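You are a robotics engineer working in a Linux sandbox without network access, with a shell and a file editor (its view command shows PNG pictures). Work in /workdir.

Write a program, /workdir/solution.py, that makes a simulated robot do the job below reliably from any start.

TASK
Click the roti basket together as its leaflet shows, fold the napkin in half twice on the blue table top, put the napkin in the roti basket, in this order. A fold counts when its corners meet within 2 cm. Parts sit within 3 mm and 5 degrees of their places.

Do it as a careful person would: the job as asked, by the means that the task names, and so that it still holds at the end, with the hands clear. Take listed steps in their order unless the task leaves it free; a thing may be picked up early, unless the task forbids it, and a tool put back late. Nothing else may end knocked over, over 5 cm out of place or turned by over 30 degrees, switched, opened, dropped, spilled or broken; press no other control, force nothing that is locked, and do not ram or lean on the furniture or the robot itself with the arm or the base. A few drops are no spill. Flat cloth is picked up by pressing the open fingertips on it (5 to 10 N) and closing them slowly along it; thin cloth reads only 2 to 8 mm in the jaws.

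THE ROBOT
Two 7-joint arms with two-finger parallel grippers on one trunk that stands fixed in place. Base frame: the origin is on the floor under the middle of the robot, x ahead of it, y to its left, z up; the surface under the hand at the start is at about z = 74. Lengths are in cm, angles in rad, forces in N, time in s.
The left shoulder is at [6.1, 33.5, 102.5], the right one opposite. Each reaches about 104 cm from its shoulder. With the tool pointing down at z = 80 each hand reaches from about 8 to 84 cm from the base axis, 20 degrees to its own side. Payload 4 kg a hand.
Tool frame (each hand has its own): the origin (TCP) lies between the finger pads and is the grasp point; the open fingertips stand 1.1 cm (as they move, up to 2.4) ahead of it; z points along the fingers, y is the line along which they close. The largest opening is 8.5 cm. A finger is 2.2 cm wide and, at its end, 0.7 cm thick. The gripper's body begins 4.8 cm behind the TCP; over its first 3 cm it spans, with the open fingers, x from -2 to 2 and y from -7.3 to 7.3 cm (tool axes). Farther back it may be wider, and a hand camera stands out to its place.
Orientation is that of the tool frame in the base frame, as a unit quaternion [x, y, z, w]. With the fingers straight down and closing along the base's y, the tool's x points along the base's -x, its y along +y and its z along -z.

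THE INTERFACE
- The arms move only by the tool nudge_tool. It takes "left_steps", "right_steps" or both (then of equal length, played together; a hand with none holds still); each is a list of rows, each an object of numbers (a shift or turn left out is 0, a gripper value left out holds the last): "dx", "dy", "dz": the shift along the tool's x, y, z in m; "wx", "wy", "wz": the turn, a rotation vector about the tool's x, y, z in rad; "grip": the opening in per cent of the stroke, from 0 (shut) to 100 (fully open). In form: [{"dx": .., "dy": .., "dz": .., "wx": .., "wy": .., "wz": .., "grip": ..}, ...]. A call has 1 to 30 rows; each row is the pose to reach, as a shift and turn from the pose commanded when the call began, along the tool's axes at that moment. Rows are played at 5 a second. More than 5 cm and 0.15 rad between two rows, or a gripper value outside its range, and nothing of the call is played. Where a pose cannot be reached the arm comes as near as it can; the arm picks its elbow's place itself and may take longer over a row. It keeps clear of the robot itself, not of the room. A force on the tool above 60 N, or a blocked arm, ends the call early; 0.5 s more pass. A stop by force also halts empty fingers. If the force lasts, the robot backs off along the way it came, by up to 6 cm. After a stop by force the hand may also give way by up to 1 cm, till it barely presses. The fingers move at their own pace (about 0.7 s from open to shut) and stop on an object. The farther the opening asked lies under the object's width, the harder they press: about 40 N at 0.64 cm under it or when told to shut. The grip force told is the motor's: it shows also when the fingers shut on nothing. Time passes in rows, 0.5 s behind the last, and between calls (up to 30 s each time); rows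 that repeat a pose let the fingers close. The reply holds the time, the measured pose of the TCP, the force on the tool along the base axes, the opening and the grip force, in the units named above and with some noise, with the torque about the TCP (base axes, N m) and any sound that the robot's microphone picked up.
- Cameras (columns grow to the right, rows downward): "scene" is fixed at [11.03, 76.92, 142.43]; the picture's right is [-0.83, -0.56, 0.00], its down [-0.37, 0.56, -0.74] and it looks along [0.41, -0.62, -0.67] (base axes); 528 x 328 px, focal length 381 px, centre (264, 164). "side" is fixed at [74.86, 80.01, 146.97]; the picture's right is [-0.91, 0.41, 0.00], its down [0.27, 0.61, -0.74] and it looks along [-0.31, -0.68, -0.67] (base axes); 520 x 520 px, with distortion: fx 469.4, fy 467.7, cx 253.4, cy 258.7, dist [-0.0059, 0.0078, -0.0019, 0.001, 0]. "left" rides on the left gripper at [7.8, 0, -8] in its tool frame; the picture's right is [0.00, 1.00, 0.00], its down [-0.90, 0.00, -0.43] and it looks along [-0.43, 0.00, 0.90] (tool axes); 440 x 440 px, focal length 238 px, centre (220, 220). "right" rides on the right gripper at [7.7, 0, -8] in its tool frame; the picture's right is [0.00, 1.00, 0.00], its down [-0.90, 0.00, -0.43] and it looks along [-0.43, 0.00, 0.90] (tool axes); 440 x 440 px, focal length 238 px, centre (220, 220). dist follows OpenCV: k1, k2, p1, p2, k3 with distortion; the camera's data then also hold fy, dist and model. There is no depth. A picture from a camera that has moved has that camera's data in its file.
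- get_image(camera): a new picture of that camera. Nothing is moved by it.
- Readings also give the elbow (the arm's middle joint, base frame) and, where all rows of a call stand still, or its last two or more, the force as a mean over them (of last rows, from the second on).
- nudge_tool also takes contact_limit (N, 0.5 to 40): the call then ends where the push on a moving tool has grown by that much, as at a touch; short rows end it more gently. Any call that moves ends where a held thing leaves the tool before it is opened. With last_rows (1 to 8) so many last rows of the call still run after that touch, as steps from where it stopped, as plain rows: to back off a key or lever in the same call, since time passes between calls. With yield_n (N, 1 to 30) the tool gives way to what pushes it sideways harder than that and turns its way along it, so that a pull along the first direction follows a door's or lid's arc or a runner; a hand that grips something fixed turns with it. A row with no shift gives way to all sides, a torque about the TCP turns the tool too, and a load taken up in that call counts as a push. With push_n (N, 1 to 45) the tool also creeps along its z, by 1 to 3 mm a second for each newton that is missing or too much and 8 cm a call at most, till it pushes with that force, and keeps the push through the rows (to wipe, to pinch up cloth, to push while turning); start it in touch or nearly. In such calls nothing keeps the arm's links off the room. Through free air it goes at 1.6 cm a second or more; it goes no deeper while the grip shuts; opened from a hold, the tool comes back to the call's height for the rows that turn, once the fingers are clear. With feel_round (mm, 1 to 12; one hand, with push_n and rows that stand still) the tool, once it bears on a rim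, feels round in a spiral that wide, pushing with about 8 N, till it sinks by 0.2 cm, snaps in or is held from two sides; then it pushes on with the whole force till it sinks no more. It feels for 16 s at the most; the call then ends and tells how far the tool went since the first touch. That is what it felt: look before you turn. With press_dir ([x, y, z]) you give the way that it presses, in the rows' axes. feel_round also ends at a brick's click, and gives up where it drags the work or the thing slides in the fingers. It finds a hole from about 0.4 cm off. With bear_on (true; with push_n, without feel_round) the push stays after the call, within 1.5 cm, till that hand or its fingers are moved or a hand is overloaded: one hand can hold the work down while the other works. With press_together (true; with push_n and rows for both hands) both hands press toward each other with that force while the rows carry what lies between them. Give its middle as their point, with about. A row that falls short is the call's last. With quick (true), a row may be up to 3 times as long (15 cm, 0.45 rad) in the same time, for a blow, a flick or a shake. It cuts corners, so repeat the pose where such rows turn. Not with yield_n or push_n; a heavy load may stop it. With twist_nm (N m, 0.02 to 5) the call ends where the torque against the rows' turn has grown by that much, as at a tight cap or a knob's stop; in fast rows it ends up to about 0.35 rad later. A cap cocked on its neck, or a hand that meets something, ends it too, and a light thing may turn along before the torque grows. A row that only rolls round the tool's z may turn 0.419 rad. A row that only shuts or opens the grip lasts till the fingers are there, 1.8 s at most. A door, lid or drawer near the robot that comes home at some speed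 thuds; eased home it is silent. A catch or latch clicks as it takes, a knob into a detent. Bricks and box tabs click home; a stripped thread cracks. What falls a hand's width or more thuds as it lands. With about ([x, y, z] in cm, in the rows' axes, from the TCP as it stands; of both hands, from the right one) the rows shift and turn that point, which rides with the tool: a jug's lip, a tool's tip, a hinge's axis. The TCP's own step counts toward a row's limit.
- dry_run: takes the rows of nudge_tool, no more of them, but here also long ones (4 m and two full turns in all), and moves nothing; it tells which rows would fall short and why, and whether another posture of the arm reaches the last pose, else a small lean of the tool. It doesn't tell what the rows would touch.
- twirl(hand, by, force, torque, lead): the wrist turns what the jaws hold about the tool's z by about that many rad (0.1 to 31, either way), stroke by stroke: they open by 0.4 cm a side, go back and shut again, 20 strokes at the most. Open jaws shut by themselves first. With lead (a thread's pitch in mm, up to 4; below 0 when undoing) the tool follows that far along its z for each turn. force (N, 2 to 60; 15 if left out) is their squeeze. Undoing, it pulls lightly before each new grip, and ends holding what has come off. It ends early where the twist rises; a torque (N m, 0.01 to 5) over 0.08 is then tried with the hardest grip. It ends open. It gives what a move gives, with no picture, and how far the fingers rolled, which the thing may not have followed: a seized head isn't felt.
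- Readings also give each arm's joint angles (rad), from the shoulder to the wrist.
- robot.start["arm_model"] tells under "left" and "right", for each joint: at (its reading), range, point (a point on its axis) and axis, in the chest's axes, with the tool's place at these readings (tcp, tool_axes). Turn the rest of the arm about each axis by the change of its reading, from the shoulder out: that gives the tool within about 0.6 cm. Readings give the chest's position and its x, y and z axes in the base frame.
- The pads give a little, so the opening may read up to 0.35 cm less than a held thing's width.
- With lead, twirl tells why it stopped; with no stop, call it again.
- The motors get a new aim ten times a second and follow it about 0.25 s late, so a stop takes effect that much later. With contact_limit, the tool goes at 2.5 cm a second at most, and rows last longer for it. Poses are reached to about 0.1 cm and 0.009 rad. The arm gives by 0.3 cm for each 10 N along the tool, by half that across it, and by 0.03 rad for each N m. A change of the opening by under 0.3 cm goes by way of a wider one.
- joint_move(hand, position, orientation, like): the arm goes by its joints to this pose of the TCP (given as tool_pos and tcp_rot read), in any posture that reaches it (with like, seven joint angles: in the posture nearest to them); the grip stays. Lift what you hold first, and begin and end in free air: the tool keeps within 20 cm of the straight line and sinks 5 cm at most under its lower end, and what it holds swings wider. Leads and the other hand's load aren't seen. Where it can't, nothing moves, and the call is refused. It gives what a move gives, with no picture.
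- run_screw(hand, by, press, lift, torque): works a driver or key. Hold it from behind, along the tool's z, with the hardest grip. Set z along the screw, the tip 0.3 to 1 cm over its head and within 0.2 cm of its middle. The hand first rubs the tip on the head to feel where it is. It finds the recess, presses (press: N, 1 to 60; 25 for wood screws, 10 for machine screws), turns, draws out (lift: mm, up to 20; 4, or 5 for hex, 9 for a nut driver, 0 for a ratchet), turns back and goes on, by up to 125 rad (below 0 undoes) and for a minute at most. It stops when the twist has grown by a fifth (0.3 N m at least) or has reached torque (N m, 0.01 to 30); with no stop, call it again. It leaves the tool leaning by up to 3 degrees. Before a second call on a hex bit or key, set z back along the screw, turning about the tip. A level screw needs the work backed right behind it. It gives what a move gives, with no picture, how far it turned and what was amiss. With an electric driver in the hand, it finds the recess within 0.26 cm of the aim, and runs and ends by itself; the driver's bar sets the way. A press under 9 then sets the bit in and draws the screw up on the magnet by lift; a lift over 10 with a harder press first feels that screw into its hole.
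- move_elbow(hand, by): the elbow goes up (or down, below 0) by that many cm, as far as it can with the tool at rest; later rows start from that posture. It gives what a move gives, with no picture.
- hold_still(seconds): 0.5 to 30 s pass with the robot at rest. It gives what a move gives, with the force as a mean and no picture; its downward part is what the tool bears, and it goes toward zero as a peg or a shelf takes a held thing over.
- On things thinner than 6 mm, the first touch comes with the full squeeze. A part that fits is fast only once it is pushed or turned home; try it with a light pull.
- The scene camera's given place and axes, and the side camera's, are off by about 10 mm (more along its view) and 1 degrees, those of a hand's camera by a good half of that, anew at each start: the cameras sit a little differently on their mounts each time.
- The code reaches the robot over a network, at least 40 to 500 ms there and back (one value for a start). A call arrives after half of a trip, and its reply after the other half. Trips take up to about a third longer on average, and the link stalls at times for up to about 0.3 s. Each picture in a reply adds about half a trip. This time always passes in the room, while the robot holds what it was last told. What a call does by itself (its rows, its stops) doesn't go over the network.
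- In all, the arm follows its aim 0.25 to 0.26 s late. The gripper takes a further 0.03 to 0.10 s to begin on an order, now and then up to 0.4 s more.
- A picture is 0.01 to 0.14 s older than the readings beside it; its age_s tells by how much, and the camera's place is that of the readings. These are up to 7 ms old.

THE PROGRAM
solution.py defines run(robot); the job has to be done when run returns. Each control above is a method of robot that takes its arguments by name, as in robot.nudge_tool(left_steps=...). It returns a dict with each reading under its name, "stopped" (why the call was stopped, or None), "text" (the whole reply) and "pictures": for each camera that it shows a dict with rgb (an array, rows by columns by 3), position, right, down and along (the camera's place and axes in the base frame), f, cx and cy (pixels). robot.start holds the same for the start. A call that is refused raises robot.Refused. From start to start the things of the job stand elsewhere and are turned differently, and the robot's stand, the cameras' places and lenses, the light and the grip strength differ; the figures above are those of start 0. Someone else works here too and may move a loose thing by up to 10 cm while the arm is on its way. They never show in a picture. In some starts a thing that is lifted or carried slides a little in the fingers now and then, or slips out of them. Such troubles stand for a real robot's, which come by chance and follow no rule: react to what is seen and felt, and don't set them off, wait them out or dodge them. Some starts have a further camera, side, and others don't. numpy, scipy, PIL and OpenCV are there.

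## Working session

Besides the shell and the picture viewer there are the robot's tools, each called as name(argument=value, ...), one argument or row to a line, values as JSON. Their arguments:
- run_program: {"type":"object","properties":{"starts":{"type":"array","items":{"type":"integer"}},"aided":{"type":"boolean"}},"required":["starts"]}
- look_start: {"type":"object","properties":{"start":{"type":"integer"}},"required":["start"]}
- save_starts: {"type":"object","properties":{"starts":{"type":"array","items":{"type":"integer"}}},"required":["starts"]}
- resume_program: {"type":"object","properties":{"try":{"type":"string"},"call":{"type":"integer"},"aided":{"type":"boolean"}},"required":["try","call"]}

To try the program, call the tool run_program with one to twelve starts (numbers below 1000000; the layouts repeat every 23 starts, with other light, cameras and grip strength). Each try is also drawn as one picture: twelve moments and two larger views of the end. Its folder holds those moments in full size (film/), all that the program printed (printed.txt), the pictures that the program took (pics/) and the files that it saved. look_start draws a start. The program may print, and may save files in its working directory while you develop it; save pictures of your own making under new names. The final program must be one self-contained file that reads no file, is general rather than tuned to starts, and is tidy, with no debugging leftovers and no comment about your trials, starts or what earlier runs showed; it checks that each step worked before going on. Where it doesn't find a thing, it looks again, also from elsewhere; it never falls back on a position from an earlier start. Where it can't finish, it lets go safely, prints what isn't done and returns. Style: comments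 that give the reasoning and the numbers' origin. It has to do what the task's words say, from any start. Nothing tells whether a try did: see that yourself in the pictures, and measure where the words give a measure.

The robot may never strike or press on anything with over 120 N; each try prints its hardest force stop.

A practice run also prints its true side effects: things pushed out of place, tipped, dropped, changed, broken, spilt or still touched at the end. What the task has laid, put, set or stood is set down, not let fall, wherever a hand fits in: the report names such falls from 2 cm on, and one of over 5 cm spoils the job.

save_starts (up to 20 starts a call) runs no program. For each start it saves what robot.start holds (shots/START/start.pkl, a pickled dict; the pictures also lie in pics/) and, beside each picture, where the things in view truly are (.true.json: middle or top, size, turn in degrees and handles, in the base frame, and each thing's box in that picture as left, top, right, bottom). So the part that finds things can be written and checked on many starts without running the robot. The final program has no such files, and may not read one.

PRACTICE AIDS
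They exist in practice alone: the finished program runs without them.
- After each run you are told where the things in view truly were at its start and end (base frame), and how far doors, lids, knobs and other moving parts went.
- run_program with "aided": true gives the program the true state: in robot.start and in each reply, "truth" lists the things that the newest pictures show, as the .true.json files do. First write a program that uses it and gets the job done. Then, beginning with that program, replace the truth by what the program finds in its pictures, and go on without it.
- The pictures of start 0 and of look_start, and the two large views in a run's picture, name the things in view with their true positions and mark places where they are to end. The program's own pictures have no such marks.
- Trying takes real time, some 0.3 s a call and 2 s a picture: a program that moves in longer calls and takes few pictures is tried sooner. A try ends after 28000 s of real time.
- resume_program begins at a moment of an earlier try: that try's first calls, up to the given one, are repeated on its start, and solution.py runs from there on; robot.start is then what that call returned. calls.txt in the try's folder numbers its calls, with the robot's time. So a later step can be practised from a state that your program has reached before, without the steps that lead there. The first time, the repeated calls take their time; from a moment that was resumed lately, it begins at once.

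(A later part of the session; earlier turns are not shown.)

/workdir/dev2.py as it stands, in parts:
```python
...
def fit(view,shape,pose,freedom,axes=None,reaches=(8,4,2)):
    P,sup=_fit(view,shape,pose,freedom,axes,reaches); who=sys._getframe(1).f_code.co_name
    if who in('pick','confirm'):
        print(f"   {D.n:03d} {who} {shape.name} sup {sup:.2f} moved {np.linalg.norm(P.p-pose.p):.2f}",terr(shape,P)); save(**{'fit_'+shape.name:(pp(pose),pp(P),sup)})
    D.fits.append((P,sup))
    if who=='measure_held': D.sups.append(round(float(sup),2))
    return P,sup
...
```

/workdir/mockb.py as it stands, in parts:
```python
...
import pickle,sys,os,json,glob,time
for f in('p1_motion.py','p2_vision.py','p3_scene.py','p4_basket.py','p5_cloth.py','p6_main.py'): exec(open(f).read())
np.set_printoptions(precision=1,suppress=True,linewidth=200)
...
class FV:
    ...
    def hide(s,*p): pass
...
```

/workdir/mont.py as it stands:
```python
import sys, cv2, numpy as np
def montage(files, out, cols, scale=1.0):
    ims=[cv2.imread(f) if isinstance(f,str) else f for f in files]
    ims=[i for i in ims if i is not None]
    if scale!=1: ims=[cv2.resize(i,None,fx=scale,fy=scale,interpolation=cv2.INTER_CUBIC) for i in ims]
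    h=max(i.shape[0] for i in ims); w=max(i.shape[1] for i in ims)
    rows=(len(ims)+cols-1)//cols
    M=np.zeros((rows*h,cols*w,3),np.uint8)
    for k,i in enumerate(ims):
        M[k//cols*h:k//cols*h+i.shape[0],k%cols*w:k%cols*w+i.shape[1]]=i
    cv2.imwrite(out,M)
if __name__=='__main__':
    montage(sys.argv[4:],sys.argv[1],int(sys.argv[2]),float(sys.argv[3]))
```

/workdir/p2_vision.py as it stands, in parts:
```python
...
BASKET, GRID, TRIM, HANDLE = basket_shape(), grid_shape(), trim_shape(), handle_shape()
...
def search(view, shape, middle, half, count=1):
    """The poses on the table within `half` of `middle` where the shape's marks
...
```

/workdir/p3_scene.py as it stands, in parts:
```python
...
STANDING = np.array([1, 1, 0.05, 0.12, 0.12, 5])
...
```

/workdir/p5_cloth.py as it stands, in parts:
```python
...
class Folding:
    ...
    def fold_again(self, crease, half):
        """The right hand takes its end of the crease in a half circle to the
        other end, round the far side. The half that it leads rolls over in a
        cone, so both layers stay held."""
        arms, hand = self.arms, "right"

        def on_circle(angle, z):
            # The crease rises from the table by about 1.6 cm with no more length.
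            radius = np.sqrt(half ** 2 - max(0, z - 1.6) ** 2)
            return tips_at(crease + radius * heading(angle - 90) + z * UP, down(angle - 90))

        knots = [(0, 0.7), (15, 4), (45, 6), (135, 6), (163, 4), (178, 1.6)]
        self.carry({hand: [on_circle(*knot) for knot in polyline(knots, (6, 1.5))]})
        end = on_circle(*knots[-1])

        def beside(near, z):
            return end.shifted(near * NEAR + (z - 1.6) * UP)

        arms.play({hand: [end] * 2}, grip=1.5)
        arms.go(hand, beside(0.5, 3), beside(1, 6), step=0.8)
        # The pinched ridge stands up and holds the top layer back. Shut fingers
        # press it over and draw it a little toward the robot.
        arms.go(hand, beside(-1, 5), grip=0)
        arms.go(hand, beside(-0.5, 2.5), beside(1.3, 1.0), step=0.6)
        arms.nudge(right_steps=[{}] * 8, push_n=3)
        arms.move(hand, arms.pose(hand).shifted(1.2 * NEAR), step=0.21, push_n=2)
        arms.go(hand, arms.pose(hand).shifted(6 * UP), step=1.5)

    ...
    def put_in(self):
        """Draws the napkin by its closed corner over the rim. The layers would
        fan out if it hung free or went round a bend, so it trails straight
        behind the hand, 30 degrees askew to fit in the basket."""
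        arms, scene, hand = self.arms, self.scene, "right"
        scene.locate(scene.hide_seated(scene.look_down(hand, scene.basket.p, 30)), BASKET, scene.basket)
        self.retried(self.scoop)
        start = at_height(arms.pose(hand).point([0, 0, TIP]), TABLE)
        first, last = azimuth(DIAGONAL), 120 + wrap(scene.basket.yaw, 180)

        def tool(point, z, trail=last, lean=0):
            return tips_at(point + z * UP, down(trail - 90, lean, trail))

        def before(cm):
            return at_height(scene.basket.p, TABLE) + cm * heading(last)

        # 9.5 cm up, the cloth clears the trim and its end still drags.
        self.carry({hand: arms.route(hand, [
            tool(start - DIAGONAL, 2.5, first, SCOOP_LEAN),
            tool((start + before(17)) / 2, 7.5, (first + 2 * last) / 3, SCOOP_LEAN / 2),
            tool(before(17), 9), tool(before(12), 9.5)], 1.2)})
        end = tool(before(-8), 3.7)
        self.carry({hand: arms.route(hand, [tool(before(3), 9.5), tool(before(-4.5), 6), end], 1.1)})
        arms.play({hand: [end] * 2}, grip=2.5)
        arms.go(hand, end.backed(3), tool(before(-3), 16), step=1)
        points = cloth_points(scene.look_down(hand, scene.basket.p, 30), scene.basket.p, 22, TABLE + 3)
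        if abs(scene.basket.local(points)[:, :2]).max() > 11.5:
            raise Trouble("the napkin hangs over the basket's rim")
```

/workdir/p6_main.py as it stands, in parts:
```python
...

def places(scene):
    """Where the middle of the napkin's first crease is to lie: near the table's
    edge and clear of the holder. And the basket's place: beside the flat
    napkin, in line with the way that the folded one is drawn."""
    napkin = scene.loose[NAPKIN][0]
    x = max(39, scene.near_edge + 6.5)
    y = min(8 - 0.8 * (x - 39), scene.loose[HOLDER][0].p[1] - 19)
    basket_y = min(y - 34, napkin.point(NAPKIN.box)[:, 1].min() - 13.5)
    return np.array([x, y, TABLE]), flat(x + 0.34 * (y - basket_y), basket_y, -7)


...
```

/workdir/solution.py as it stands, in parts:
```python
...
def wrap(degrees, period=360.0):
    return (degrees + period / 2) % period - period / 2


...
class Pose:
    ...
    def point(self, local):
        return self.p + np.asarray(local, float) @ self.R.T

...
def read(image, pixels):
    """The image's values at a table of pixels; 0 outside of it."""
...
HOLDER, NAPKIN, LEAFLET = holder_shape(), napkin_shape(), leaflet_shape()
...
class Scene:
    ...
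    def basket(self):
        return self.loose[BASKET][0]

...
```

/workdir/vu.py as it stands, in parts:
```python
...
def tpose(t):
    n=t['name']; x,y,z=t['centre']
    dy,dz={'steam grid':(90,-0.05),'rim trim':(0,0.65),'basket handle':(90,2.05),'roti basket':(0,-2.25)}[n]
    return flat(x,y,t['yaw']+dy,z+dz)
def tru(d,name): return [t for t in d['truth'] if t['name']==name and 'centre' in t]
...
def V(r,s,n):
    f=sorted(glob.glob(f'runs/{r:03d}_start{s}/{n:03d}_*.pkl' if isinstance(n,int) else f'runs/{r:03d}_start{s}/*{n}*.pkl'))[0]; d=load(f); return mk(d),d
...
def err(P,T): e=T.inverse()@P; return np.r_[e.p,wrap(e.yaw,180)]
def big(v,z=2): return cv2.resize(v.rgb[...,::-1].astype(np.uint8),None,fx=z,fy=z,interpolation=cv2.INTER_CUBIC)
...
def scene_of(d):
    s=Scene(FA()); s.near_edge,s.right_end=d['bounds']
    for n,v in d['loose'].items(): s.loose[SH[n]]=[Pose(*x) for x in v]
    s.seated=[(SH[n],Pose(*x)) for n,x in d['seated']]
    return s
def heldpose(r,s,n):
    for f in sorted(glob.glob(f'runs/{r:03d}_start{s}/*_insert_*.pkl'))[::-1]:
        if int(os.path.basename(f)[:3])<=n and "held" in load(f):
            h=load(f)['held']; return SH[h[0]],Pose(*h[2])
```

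```bash
cd /workdir; sed -n '/^def transfer/,/^def pipeline/p' runs/047_start14/solution.py; sed -i 's/(163, 4), (178, 1.6)/(163, 4), (179, 1.6)/' p5_cloth.py
python - <<'E'
import re
s=open('p6_main.py').read()
s=s.replace("napkin.point(NAPKIN.box)[:, 1].min() - 13.5)","napkin.point(NAPKIN.box)[:, 1].min() - 16)")
s=s.replace("basket_y, -7)","basket_y, BASKET_YAW)")
s=s.replace("def places(scene):","BASKET_YAW = 40\n\n\ndef places(scene):")
open('p6_main.py','w').write(s)
s=open('p5_cloth.py').read()
s=s.replace("120 + wrap(scene.basket.yaw, 180)","65 + wrap(scene.basket.yaw, 180)")
open('p5_cloth.py','w').write(s)
E
(time python mockb.py 0 1 2 3 4 5 6 7 8 9 10 11 > m_a.txt 2>&1 &  python mockb.py 12 13 14 15 16 17 18 19 20 21 22 > m_b.txt 2>&1; wait); cat m_a.txt m_b.txt | grep '##\|handle\|STRAIN\|cloth\|Err\|Troub' | cut -c1-140
```

```text
def transfer(F,V):
    scene,arms,hand,g=F.scene,F.arms,'right',V.get; print('VAR',V); state(F,'flat')
    scene.locate(scene.hide_seated(scene.look_down(hand,scene.basket.p,30)),BASKET,scene.basket)
    F.retried(F.scoop)
    start=at_height(arms.pose(hand).point([0,0,TIP]),TABLE); first,last=45,90+g('skew',20)+wrap(scene.basket.yaw,180); H=g('H',12.5); back=g('back',0); end=g('end',-7.5); roll=g('roll',0)
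    tool=lambda p,z,trail=last,lean=0,roll=0:tips_at(p+z*UP,turn(heading(trail),roll)@down(trail-90,lean,trail))
    before=lambda cm:at_height(scene.basket.p,TABLE)+cm*heading(last)+g('side',1)*heading(last-90)
    arms.go(hand,tool(start-DIAGONAL,2.5,first,10),tool((start+before(18))/2,8,(first+2*last)/3,5+back/2,roll/2),tool(before(18),min(H,12),last,back,roll),step=1.2); trace(F,'18')
    zs=lambda s:np.interp(s,[end,end+3.5,g('s1',4),14,18],[3.7,6.3,H,H,min(H,12)])
    for ss in ((14,10,6),(4,2,0),(-2,end+3.5),(end,)):
        arms.go(hand,*[tool(before(s),zs(s),last,back,roll*np.interp(s,[end,2],[0,1])) for s in ss],step=g('step',1.1)); trace(F,f'{ss[-1]:.0f}')
    P=arms.pose(hand); arms.play({hand:[P]*2},grip=2.5); arms.go(hand,P.backed(3),tool(before(-3),16),step=1)
    state(F,'end'); scene.look_down(hand,scene.basket.p,30)
def pipeline(robot,last):
## 0 E 35.2 leaflet 1 F [ 55.4 -34.4]
  handle left  cost  1.58 at [68.  26.8]    0 lean x 35 y 12 cam  -10-> -60 to [ 63.7 -27.4  82.1]  -50  0.7s
  handle left  cost  2.15 at [68.  33.8]    0 lean x 35 y-20 cam   16-> -34 to [ 47.  -41.4  82.1]  -50  0.2s
      take [44.9 29.2 99.4] [45.9 29.7 72.5] {'basket': np.float64(35.2), 'leaflet': np.float64(9.1), 'handle': np.float64(39.3)} goal [65.5
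   cloth []
   STRAIN 2 (83, 'left') (np.float64(1.3), array([58.2,  1.3, 91. ]), array([ 43.4,   1.7, -55.2]))
## 1 E 35.2 leaflet 1 F [ 57.4 -44.9]
  handle right cost  1.03 at [68.  16.8]    0 lean x 35 y  0 cam    0-> -50 to [ 65.8 -37.9  82.1]  -50  0.8s
  handle right cost  1.66 at [68.  23.8]    0 lean x 15 y 34 cam   -9-> -59 to [ 49.1 -51.9  82.1]  -50  0.2s
   cloth []
## 2 E 35.2 leaflet 1 F [ 53.8 -29.6]
      take [44.1 32.5 29.2] [45.6 43.3 29.2] {'basket': np.float64(52.7), 'leaflet': np.float64(18.8), 'handle': np.float64(5.2)} goal [39.9
  handle left  cost  1.21 at [68.  26.8]    0 lean x 25 y 14 cam   -7-> -57 to [ 62.1 -22.6  82.1]  -50  0.7s
  handle left  cost  1.65 at [68.  33.8]    0 lean x 25 y-14 cam    7-> -43 to [ 45.4 -36.6  82.1]  -50  0.2s
   cloth []
## 3 E 40.2 leaflet 1 F [ 58.3 -32.2]
      take [49.5 39.3 -7.7] [50.9 49.  -7.7] {'basket': np.float64(39.4), 'leaflet': np.float64(20.8), 'handle': np.float64(5.2)} goal [  46
      take [ 49.5  39.2 -38.4] [ 50.8  48.9 -38.4] {'basket': np.float64(60.0), 'leaflet': np.float64(26.0), 'handle': np.float64(12.1)} goa
  handle left  cost  1.74 at [73.  36.8]    0 lean x 35 y 20 cam  -16-> -66 to [ 66.6 -25.2  82.1]  -50  0.7s
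  handle left  cost  2.04 at [73.  43.8]    0 lean x 35 y-20 cam   16-> -34 to [ 49.9 -39.2  82.1]  -50  0.2s
      take [53.1 34.8 78.1] [54.  39.2 60.9] {'basket': np.float64(41.7), 'leaflet': np.float64(10.6), 'handle': np.float64(44.4)} goal [65.
   cloth []
   STRAIN 1 (106, 'left') (np.float64(1.14), array([61. ,  6.6, 91. ]), array([42.3,  4.4,  2.1]))
## 4 E 30.200000000000003 leaflet 1 F [ 54.6 -39.4]
  handle right cost  1.27 at [63.  21.8]    0 lean x  0 y 35 cam    0-> -50 to [ 46.2 -46.4  82.1]  -50  0.7s
  handle left  cost  2.15 at [63.  28.7]    0 lean x 35 y 12 cam  -10-> -60 to [ 62.9 -32.4  82.1]  -50  0.3s
      take [  40.    23.5 -119.9] [ 41.6  22.4 -80.7] {'basket': np.float64(32.3), 'leaflet': np.float64(14.1), 'handle': np.float64(46.3)} 
   cloth []
## 5 E 30.200000000000003 leaflet 1 F [ 50.6 -26. ]
      take [44.3 32.7 -1. ] [45.7 43.5 -1. ] {'basket': np.float64(57.7), 'leaflet': np.float64(20.8), 'handle': np.float64(6.7)} goal [  35
  handle left  cost  0.68 at [63.  36.8]    0 lean x 15 y  0 cam    0-> -50 to [ 58.9 -19.   82.1]  -50  0.8s
  handle left  cost  1.25 at [63.  43.8]    0 lean x 15 y  0 cam    0-> -50 to [ 42.2 -33.   82.1]  -50  0.3s
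   cloth []
## 6 E 40.2 leaflet 0 F [ 58.3 -32.2]
      take [  70.    68.8 -114.2] [  70.6   75.6 -111.2] {'basket': np.float64(0.4), 'leaflet': np.float64(22.9), 'handle': np.float64(22.9)
  handle left  cost  1.74 at [73.  36.8]    0 lean x 35 y 20 cam  -16-> -66 to [ 66.6 -25.2  82.1]  -50  0.6s
  handle left  cost  2.04 at [73.  43.7]    0 lean x 35 y-20 cam   16-> -34 to [ 49.9 -39.2  82.1]  -50  0.2s
      take [53.  34.7 78.3] [53.9 39.1 61. ] {'basket': np.float64(41.6), 'leaflet': np.float64(97.8), 'handle': np.float64(44.3)} goal [65.
   cloth []
   STRAIN 1 (107, 'left') (np.float64(1.14), array([61. ,  6.5, 91. ]), array([42.2,  4.5,  2.3]))
## 7 E 35.2 leaflet 1 F [ 56.3 -37. ]
  handle right cost  2.17 at [68.  26.8]    0 lean x 15 y 34 cam   -9-> 121 to [ 47.9 -44.   82.1]  130  0.9s
      take [68.6 36.1 24.8] [69.5 45.3 31.4] {'basket': np.float64(28.0), 'leaflet': np.float64(10.3), 'handle': np.float64(3.8)} goal [  61
  handle left  cost  1.99 at [68.  33.8]    0 lean x 35 y 12 cam  -10-> -60 to [ 64.6 -30.   82.1]  -50  0.2s
   cloth []
## 8 E 35.2 leaflet 1 F [ 56.7 -38.4]
  handle right cost  2.13 at [68.  26.8]    0 lean x 15 y 34 cam   -9-> 121 to [ 48.4 -45.4  82.1]  130  0.9s
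      take [68.2 35.1 24.4] [69.1 44.2 31.2] {'basket': np.float64(28.5), 'leaflet': np.float64(7.9), 'handle': np.float64(3.7)} goal [  61.
  handle left  cost  2.35 at [68.  33.7]    0 lean x 35 y 12 cam  -10-> -60 to [ 65.1 -31.4  82.1]  -50  0.2s
      take [  43.8   18.4 -110. ] [ 45.3  18.6 -65.7] {'basket': np.float64(34.7), 'leaflet': np.float64(12.4), 'handle': np.float64(51.0)} 
   cloth []
## 9 E 40.2 leaflet 1 F [ 60.7 -39.4]
      take [ 65.8  39.3 -69. ] [ 66.5  46.4 -68.7] {'basket': np.float64(5.8), 'leaflet': np.float64(4.4), 'handle': np.float64(24.1)} goal 
  handle right cost  2.15 at [73.  21.8]    0 lean x 15 y 34 cam   -9-> -59 to [ 52.4 -46.4  82.1]  -50  0.8s
      take [69.9 41.7 19.7] [70.8 50.9 26.3] {'basket': np.float64(26.4), 'leaflet': np.float64(13.8), 'handle': np.float64(3.8)} goal [ 33.
  handle right cost  4.48 at [73.  28.8]    0 lean x 35 y 20 cam  164-> 114 to [ 69.1 -32.4  82.1]  -50  0.2s
      take [  70.7   32.3 -113.2] [  71.4   41.8 -118.1] {'basket': np.float64(31.2), 'leaflet': np.float64(17.3), 'handle': np.float64(46.6
   cloth []
   STRAIN 1 (95, 'right') (np.float64(1.12), array([56.8, -4.5, 91. ]), array([ 40.8,   4.8, -73.5]))
## 10 E 25.200000000000003 leaflet 1 F [ 53.4 -34.4]
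  handle right cost  1.20 at [58.  26.8]    0 lean x  0 y 35 cam    0-> -50 to [ 45.1 -41.4  82.1]  -50  0.7s
  handle left  cost  1.89 at [58.  33.8]    0 lean x 35 y 20 cam  -16-> -66 to [ 61.8 -27.4  82.1]  -50  0.2s
   cloth []
## 11 E 35.2 leaflet 1 F [ 56.6 -42.5]
  handle right cost  1.02 at [68.  16.8]    0 lean x 35 y  0 cam    0-> -50 to [ 65.  -35.5  82.1]  -50  0.6s
  handle right cost  1.67 at [68.  23.8]    0 lean x 15 y 34 cam   -9-> -59 to [ 48.3 -49.5  82.1]  -50  0.2s
   cloth []
## 12 E 30.200000000000003 leaflet 1 F [ 54.5 -39.4]
  handle right cost  1.24 at [63.  21.8]    0 lean x  0 y 35 cam    0-> -50 to [ 46.2 -46.4  82.1]  -50  0.8s
  handle left  cost  2.17 at [63.  28.8]    0 lean x 35 y 12 cam  -10-> -60 to [ 62.9 -32.4  82.1]  -50  0.2s
      take [  40.2   23.4 -119.5] [ 41.7  22.4 -80.3] {'basket': np.float64(32.4), 'leaflet': np.float64(16.3), 'handle': np.float64(46.3)} 
   cloth []
## 13 E 40.2 leaflet 1 F [ 62.2 -44.4]
  handle right cost  1.44 at [73.  16.8]    0 lean x 15 y 34 cam   -9-> -59 to [ 53.9 -51.4  82.1]  -50  0.6s
  handle right cost  2.49 at [73.  23.8]    0 lean x 35 y 12 cam  -10-> -60 to [ 70.6 -37.4  82.1]  -50  0.2s
      take [69.8 38.5 66.6] [70.7 48.  60.7] {'basket': np.float64(31.8), 'leaflet': np.float64(6.6), 'handle': np.float64(48.1)} goal [ 47.
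   cloth []
   STRAIN 2 (96, 'right') (np.float64(1.19), array([ 56.1, -15.3,  91. ]), array([36.5,  3.6, 16.9]))
## 14 E 35.2 leaflet 0 F [ 55.4 -34.4]
  handle left  cost  1.58 at [68.  26.8]    0 lean x 35 y 12 cam  -10-> -60 to [ 63.7 -27.4  82.1]  -50  0.8s
  handle left  cost  2.15 at [68.  33.8]    0 lean x 35 y-20 cam   16-> -34 to [ 47.  -41.4  82.1]  -50  0.2s
      take [44.7 29.3 99.8] [45.8 29.8 72.9] {'basket': np.float64(35.2), 'leaflet': np.float64(97.9), 'handle': np.float64(39.3)} goal [65.
   cloth []
   STRAIN 2 (83, 'left') (np.float64(1.37), array([58.3,  2.6, 91. ]), array([42.5,  0.3, 51. ]))
## 15 E 30.200000000000003 leaflet 0 F [ 52.8 -32.6]
  handle right cost  1.71 at [63.  26.8]    0 lean x 15 y 34 cam   -9-> 121 to [ 44.4 -39.6  82.1]  130  0.9s
  handle left  cost  1.56 at [63.  33.8]    0 lean x 25 y 14 cam   -7-> -57 to [ 61.1 -25.6  82.1]  -50  0.2s
   cloth []
## 16 E 35.2 leaflet 0 F [ 55.5 -34.9]
  handle left  cost  1.60 at [68.  26.8]    0 lean x 35 y 12 cam  -10-> -60 to [ 63.9 -27.9  82.1]  -50  0.8s
  handle left  cost  2.18 at [68.  33.8]    0 lean x 35 y-20 cam   16-> -34 to [ 47.2 -41.9  82.1]  -50  0.2s
      take [44.8 29.3 99.6] [45.9 29.8 72.6] {'basket': np.float64(35.5), 'leaflet': np.float64(97.9), 'handle': np.float64(39.5)} goal [65.
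   cloth []
   STRAIN 1 (95, 'left') (np.float64(1.28), array([58.3,  1. , 91. ]), array([ 43.5,   1.9, -54.9]))
## 17 E 40.2 leaflet 0 F [ 60.7 -39.4]
  handle right cost  2.00 at [73.  21.8]    0 lean x 15 y 34 cam   -9-> -59 to [ 52.4 -46.4  82.1]  -50  0.7s
  handle right cost  3.47 at [73.  28.8]    0 lean x 35 y 20 cam  164-> 114 to [ 69.1 -32.4  82.1]  -50  0.2s
      take [  70.1   30.8 -111.4] [  70.8   40.1 -116.7] {'basket': np.float64(31.2), 'leaflet': np.float64(91.0), 'handle': np.float64(46.6
   cloth []
   STRAIN 1 (82, 'right') (np.float64(1.09), array([56.8, -4.5, 91. ]), array([ 40.2,   5.4, -69.5]))
## 18 E 25.200000000000003 leaflet 1 F [ 54.6 -39.4]
  handle right cost  0.94 at [58.  21.8]    0 lean x  0 y 25 cam    0-> -50 to [ 46.2 -46.4  82.1]  -50  0.7s
  handle right cost  1.45 at [58.  28.7]    0 lean x  0 y 35 cam    0-> -50 to [ 62.9 -32.4  82.1]  -50  0.2s
   cloth []
## 19 E 35.2 leaflet 1 F [ 57.1 -39.4]
  handle right cost  1.70 at [68.  21.8]    0 lean x 25 y 14 cam   -7-> -57 to [ 65.4 -32.4  82.1]  -50  0.9s
  handle right cost  2.45 at [68.  28.7]    0 lean x 15 y 34 cam   -9-> -59 to [ 48.7 -46.4  82.1]  -50  0.4s
      take [69.4 37.4 28.5] [70.3 46.8 34.5] {'basket': np.float64(30.1), 'leaflet': np.float64(9.3), 'handle': np.float64(33.5)} goal [ 30.
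   cloth []
## 20 E 25.200000000000003 leaflet 1 F [ 51.7 -29.4]
  handle left  cost  1.30 at [58.  31.8]    0 lean x 25 y 14 cam   -7-> -57 to [ 60.1 -22.4  82.1]  -50  0.9s
  handle left  cost  1.71 at [58.  38.8]    0 lean x 25 y-23 cam   11-> -39 to [ 43.4 -36.4  82.1]  -50  0.3s
   cloth []
## 21 E 25.200000000000003 leaflet 1 F [ 54.6 -39.4]
  handle right cost  0.95 at [58.  21.8]    0 lean x  0 y 25 cam    0-> -50 to [ 46.2 -46.4  82.1]  -50  0.8s
  handle right cost  1.47 at [58.  28.7]    0 lean x  0 y 35 cam    0-> -50 to [ 62.9 -32.4  82.1]  -50  0.2s
   cloth []
## 22 E 35.2 leaflet 1 F [ 55.4 -34.4]
  handle left  cost  1.58 at [68.  26.8]    0 lean x 35 y 12 cam  -10-> -60 to [ 63.7 -27.4  82.1]  -50  0.7s
  handle left  cost  2.16 at [68.  33.7]    0 lean x 35 y-20 cam   16-> -34 to [ 47.  -41.4  82.1]  -50  0.2s
      take [44.8 29.2 99.5] [45.9 29.6 72.5] {'basket': np.float64(35.2), 'leaflet': np.float64(13.1), 'handle': np.float64(39.2)} goal [65.
   cloth []
   STRAIN 1 (94, 'left') (np.float64(1.29), array([58.2,  1.3, 91. ]), array([ 43.4,   1.7, -55. ]))
real	0m59.117s
user	0m54.653s
sys	0m0.171s
```

```bash
cd /workdir; for f in runs/03[4-9]_start*/log.txt runs/04*_start*/log.txt; do if grep -q 'left the tool\|slipped' $f; then echo "## $f"; grep -h '^==\|left the tool' $f | grep -B1 'left the tool' | grep -v '^--' | cut -c1-210; fi; done
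```

```text
## runs/036_start13/log.txt
== grid   left  t 141 cost  0.41 at [59.5 35. ] -178 lean x  0 y -0 cam    2->  -0 to [53.5 12.  74.8]  180 STOP
    ! l 163.7 [53.53 12.01 84.18] F [0.2, -0.6, -3.1] stopped in row 2 (left hand): the held thing left the tool; the commanded pose is now the  []
## runs/036_start9/log.txt
== grid   right t 87 cost  0.32 at [55.4 14.2]    0 lean x 12 y  0 cam    0->  20 to [ 67.3 -45.1  75.2]   20 
    ! r 105.2 [55.25 14.16 79.45] F [0.2, 0.4, 0.7] stopped in row 1 (right hand): the held thing left the tool; the commanded pose is now the []
== grid   left  t 167 cost  0.71 at [54. 37.]   53 lean x -0 y -0 cam   53->   0 to [53.5 14.  74.8]    0 STOP
    ! l 183.0 [53.66 13.98 81.63] F [0.2, 0.6, -2.8] stopped in row 3 (left hand): the held thing left the tool; the commanded pose is now the  []
## runs/037_start4/log.txt
== grid   right t 143 cost  0.00 at [45.5 14. ]    0 lean x  0 y  0 cam    0->   0 to [ 50.1 -34.1  75.2]    0 
    ! r 164.0 [47.58 -8.18 84.34] F [2.2, -1.4, -0.2] stopped in row 12 (right hand): the held thing left the tool; the commanded pose is now th []
== grid   right t 182 cost  0.00 at [47.4 -5.8]    0 lean x -0 y -0 cam    0->   0 to [ 50.2 -34.4  75.2]    0 
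    ! r 197.9 [47.18 -1.84 79.73] F [0.0, 0.2, -0.2] stopped in row 12 (right hand): the held thing left the tool; the commanded pose is now th []
## runs/038_start12/log.txt
== grid   right t 139 cost  0.00 at [47.5 14. ]    0 lean x  0 y  0 cam    0->   2 to [ 46.3 -32.8  75.2]    2 
    ! r 158.8 [47.22 -1.4  84.39] F [0.5, -3.3, -1.2] stopped in row 9 (right hand): the held thing left the tool; the commanded pose is now the []
== handle left  t 352 cost  1.49 at [62.8 28.7]    0 lean x 15 y 24 cam   -6->-104 to [ 42.9 -35.7  82.1]  -97 
    ! l 368.8 [60.61 23.75 89.85] F [-0.4, -1.2, -0.1] stopped in row 7 (left hand): the held thing left the tool; the commanded pose is now the  []
## runs/038_start7/log.txt
== grid   right t 145 cost  0.19 at [48.5 18. ]    0 lean x  0 y  0 cam    0->   5 to [ 55.6 -32.6  75.2]    5 
    ! r 166.1 [50.83  3.23 84.44] F [0.9, -2.0, 0.1] stopped in row 9 (right hand): the held thing left the tool; the commanded pose is now the []
## runs/041_start2/log.txt
    ! l 195.2 [53.26 14.05 77.42] F [-0.4, 0.3, 0.0] stopped in row 3 (right hand): the held thing left the tool; the commanded pose is now the []
## runs/047_start7/log.txt
== grid   right t 78 cost  0.53 at [48.1 22. ]   30 lean x 10 y  6 cam   30->   5 to [ 56.5 -42.9  75.2]    5 
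    ! r 102.9 [49.3  11.38 84.65] F [1.1, -1.1, 0.6] stopped in row 8 (right hand): the held thing left the tool; the commanded pose is now the []
== grid   left  t 164 cost  0.76 at [48.1 43.7]  -48 lean x  0 y -0 cam  -48->   0 to [48.5 18.  74.8]    0 STOP
    ! l 184.2 [48.44 20.87 84.6 ] F [0.1, -1.1, 0.1] stopped in row 11 (left hand): the held thing left the tool; the commanded pose is now the []
## runs/048_start20/log.txt
== grid   right t 78 cost  0.53 at [39.  26.3]   13 lean x -0 y -0 cam   13->   7 to [ 47.  -41.5  75.2]    7 
    ! r 108.2 [ 44.43 -20.14  84.48] F [-0.6, -0.7, 0.2] stopped in row 19 (right hand): the held thing left the tool; the commanded pose is now th []
== handle left  t 318 cost  0.68 at [57.9 39. ]    0 lean x  0 y 15 cam    0-> -97 to [ 40.2 -26.   82.2]  -97 
    ! l 337.4 [48.45 13.23 89.64] F [-1.7, -1.8, 0.8] stopped in row 14 (left hand): the held thing left the tool; the commanded pose is now the []
## runs/048_start7/log.txt
== grid   left  t 129 cost  0.76 at [47.9 43.7]  -48 lean x  0 y  0 cam  -48->   0 to [48.5 18.  74.8]    0 STOP
    ! l 146.7 [47.97 43.72 79.49] F [0.1, -0.2, -0.6] stopped in row 5 (left hand): the held thing left the tool; the commanded pose is now the  []
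== grid   left  t 189 cost  0.62 at [48.2 35.3]  132 lean x  0 y -0 cam  -48->  -0 to [48.5 18.  74.8]  180 STOP
    ! l 210.1 [48.5  17.97 84.24] F [-1.1, -0.7, -0.3] stopped in row 1 (left hand): the held thing left the tool; the commanded pose is now the  []
## runs/048_start9/log.txt
== grid   right t 89 cost  0.32 at [55.4 14.2]    0 lean x 12 y  0 cam    0->  21 to [ 67.4 -45.2  75.2]   21 
    ! r 110.0 [55.26 14.07 79.6 ] F [-0.3, 0.0, -0.6] stopped in row 5 (right hand): the held thing left the tool; the commanded pose is now the []
== handle left  t 363 cost  1.69 at [72.6 28.7]    0 lean x 25 y 14 cam   -7->-104 to [ 48.8 -36.2  82.2]  -97 
    ! l 382.3 [61.15  5.47 89.62] F [-1.9, -3.8, -0.8] stopped in row 13 (left hand): the held thing left the tool; the commanded pose is now the []
```

```bash
cd /workdir; for s in 9 20; do echo "### $s"; grep -v '^NAP\|^TR\|^ST' runs/048_start$s/printed.txt | head -40 | cut -c1-250; done; ls runs/048_start9 | head -80 | tr '\n' ' '
```

```text
### 9
### 20
001_first_look_l.pkl 001_first_look_l.png 002_first_look_r.pkl 002_first_look_r.png 003_survey_r.pkl 003_survey_r.png 004_calibrate_l.pkl 004_calibrate_l.png 005_calibrate_l.pkl 005_calibrate_l.png 006_calibrate_l.pkl 006_calibrate_l.png 007_calibrate_l.pkl 007_calibrate_l.png 008_calibrate_l.pkl 008_calibrate_l.png 009_calibrate_r.pkl 009_calibrate_r.png 010_calibrate_r.pkl 010_calibrate_r.png 011_calibrate_r.pkl 011_calibrate_r.png 012_calibrate_r.pkl 012_calibrate_r.png 013_calibrate_r.pkl 013_calibrate_r.png 014_survey_r.pkl 014_survey_r.png 015_survey_l.pkl 015_survey_l.png 016_survey_r.pkl 016_survey_r.png 017_approach_r.pkl 017_approach_r.png 018_approach_r.pkl 018_approach_r.png 019_pick_r.pkl 019_pick_r.png 020_survey_r.pkl 020_survey_r.png 021_survey_l.pkl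 021_survey_l.png 022_approach_r.pkl 022_approach_r.png 023_approach_r.pkl 023_approach_r.png 024_pick_r.pkl 024_pick_r.png 025_insert_r.pkl 025_insert_r.png 026_insert_r.pkl 026_insert_r.png 027_in_r.pkl 027_in_r.png 028_approach_l.pkl 028_approach_l.png 029_approach_l.pkl 029_approach_l.png 030_pick_l.pkl 030_pick_l.png 031_approach_r.pkl 031_approach_r.png 032_approach_r.pkl 032_approach_r.png 033_pick_r.pkl 033_pick_r.png 034_insert_r.pkl 034_insert_r.png 035_insert_r.pkl 035_insert_r.png 036_in_r.pkl 036_in_r.png 037_approach_r.pkl 037_approach_r.png 038_approach_r.pkl 038_approach_r.png 039_pick_r.pkl 039_pick_r.png 040_insert_r.pkl 040_insert_r.png 
```

```bash
cd /workdir; W=190 ./L 048 20 | sed -n 1,75p
```

```text
#### 20
   003 sight napkin [(0.74, [48.2, 2.6], 0)]
mount left [ 0.14  0.53 -0.02 -0.2   0.11 -0.26] 38.6
mount right [ 0.12  0.38  1.03  0.13  0.08 -0.21] 59.4
   014 sight leaflet [(0.66, [71.7, 1.1], 93)]
   014 sight basket [(1.34, [46.3, -36.5], 97)]
   014 sight napkin [(0.75, [47.4, 2.0], 0)]
   014 sight holder
   014 sight grid
   014 sight trim [(1.75, [70.9, -29.6], 99), (1.84, [34.4, -16.0], 13)]
   015 sight leaflet [(0.86, [72.0, 2.2], 93), (0.52, [73.5, 2.8], 87)]
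   015 sight basket
   015 sight napkin [(0.96, [47.7, 2.2], 3)]
   015 sight holder [(0.91, [57.9, 35.5], 0)]
   015 sight grid [(1.53, [39.0, 26.3], 13), (1.31, [37.8, 41.5], 10)]
   015 sight trim [(1.95, [34.7, -16.5], 13)]
== grid   right t 78 cost  0.53 at [39.  26.3]   13 lean x -0 y -0 cam   13->   7 to [ 47.  -41.5  75.2]    7 
   016 refine grid sup 0.98/0.98 moved 0.25 err [-0.11  0.09 -0.03] -0.4 tilt 0.1/0
   017 refine grid sup 0.97/0.97 moved 0.04 err [-0.09  0.1   0.  ] -0.3 tilt 0.1/0
   018 pick grid sup 0.96 moved 0.16 err [-0.03  0.04 -0.08] 0.5 tilt 0.1/0
   grip 0.4 18.7
    ! r 108.2 [ 44.43 -20.14  84.48] F [-0.6, -0.7, 0.2] S 19 (right hand): the held thing left the tool; the commanded pose is now th
it slipped out of the fingers; looking again
   019 sight basket [(1.4, [46.2, -36.3], 97)]
   019 sight grid [(1.16, [44.0, -19.6], 12)]
   020 sight basket
   020 sight grid [(1.33, [37.8, 41.5], 10)]
== grid   right t 121 cost  0.00 at [ 44.  -19.6]   12 lean x  0 y  0 cam   12->   7 to [ 46.9 -41.3  75.2]    7 
   021 refine grid sup 0.93/0.93 moved 0.12 err [-0.11  0.09 -0.02] -0.1 tilt 0.1/0
   022 refine grid sup 0.94/0.94 moved 0.03 err [-0.1   0.1   0.01] -0.1 tilt 0.1/0
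   023 pick grid sup 0.91 moved 0.06 err [-0.1   0.05  0.02] -0.1 tilt 0.1/0
   grip 0.41 18.3
   024 held [0.96, 0.96, 0.83, 0.96, 0.95, 0.96] change [ 0.    0.    0.01 -0.04 -0.03 -0.09] err [-0.11  0.08 -0.03] 0.3 tilt 0.2/0
   024 refine basket sup 0.17/0.15 moved 0.27 err [-3.54 -0.1   0.1 ] -0.1 tilt 0.0/0
   025 refine basket sup 0.05/0.03 moved 1.87 err [-5.44  0.76  0.05] -5.4 tilt 0.0/0
a basket is not where it was; looking again
    ! r 149.2 [ 46.8  -40.95 100.56] F [-0.3, -0.3, 0.3]  ['heard: thud']
   026 sight basket [(1.69, [47.0, -40.0], 101)]
   026 sight grid
   027 sight basket
   027 sight grid [(1.2, [37.8, 41.5], 10)]
   028 sight basket [(1.52, [46.9, -39.9], 101)]
   028 sight grid
   029 sight basket
   029 sight grid [(1.66, [37.9, 41.6], 10)]
   030 sight basket
   030 sight grid
   031 sight basket
   031 sight grid [(1.87, [37.8, 41.5], 10)]
   032 sight basket
   032 sight grid
   033 sight basket [(1.63, [47.1, -40.0], 101)]
   033 sight grid
                   ~~~~^^^^^^^^^^^^^^^^^^^^^^^^^^^^
                                                            ~^^^^^^^^^^^^^^
                ~~~^^^^^^^^^^^^^^^^^^^^^^^^^^^^^
<run_path>.Mishap: a basket is not where it was

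During handling of the above exception, another exception occurred:

                   ~~~~^^^^^^^^^^^^^^^^^^^^^^^^^^^^
           ~~~~~~~~~~~^^^^^^^^^^^^^^^^^^^^^^^^^^^^^^^^^^^^^^^^^^^^^^^^
                                                            ~^^^^^^^^^^^^^^
                ~~~^^^^^^^^^^^^^^^^^^^^^^^^^^^^^
<run_path>.Mishap: a basket is not where it was

During handling of the above exception, another exception occurred:

         ~~^^
                                       ~~~~~~~~~^^^^^^^
<run_path>.Trouble: not found: grid
FAIL not found: grid
== trim   right t 202 cost  0.01 at [ 70.9 -29.6]   99 lean x  0 y -0 cam  -81-> -79 to [ 37.  -41.9  79. ]  101 
   034 refine trim sup 1.00/1.00 moved 0.09 err [0.09 0.09 0.03] 0.3 tilt 0.0/0
   035 refine trim sup 1.00/0.98 moved 0.03 err [0.09 0.08 0.06] 0.3 tilt 0.0/0
```

```bash
cd /workdir; cat > t50.py <<'E'
exec(open('vu.py').read())
ims=[]
for n in(24,25):
    v,d=V(48,20,n); s=scene_of(d); sh,h=heldpose(48,20,24); T=tpose(tru(d,'roti basket')[0]); print(T.p,T.yaw,s.basket.p)
    v.hide(sh.bodies,v.camera@h)
    for sc,p in search(v,BASKET,s.basket.p,11,3):
        q,sup=fit(v,BASKET,p,STANDING); print(round(sc,2),err(p,T),round(sup,2),err(q,T))
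    ims.append(big(v,1)); ims.append((np.dstack([v.colour['red']*v.clear,v.clear*.3,v.colour['red']])*255).astype(np.uint8))
montage(ims,'tmp.png',4)
E
python t50.py
```

```text
[ 47.1  -40.    73.95] -79.0 [ 46.23 -36.3   74.02]
0.62 [-0.1   0.04  0.05  1.  ] 0.9 [-0.02 -0.09  0.11 -0.07]
0.22 [ -8.46  12.06   0.05 -65.  ] 0.15 [ -9.28  12.02   0.05 -60.41]
0.22 [  4.26 -12.11   0.05  76.  ] 0.04 [  2.54 -11.48   0.02  66.93]
[ 47.1  -40.    73.95] -79.0 [ 46.23 -36.3   74.02]
0.27 [ 0.41  4.22  0.05 85.  ] 0.0 [ 0.41  4.22  0.05 85.  ]
0.2 [-13.05   1.03   0.05  -5.  ] 0.05 [-13.37   1.05   0.05  -6.95]
-9.0 [  4.98 -13.17   0.05  82.  ] 0.0 [  4.98 -13.17   0.05  82.  ]
```

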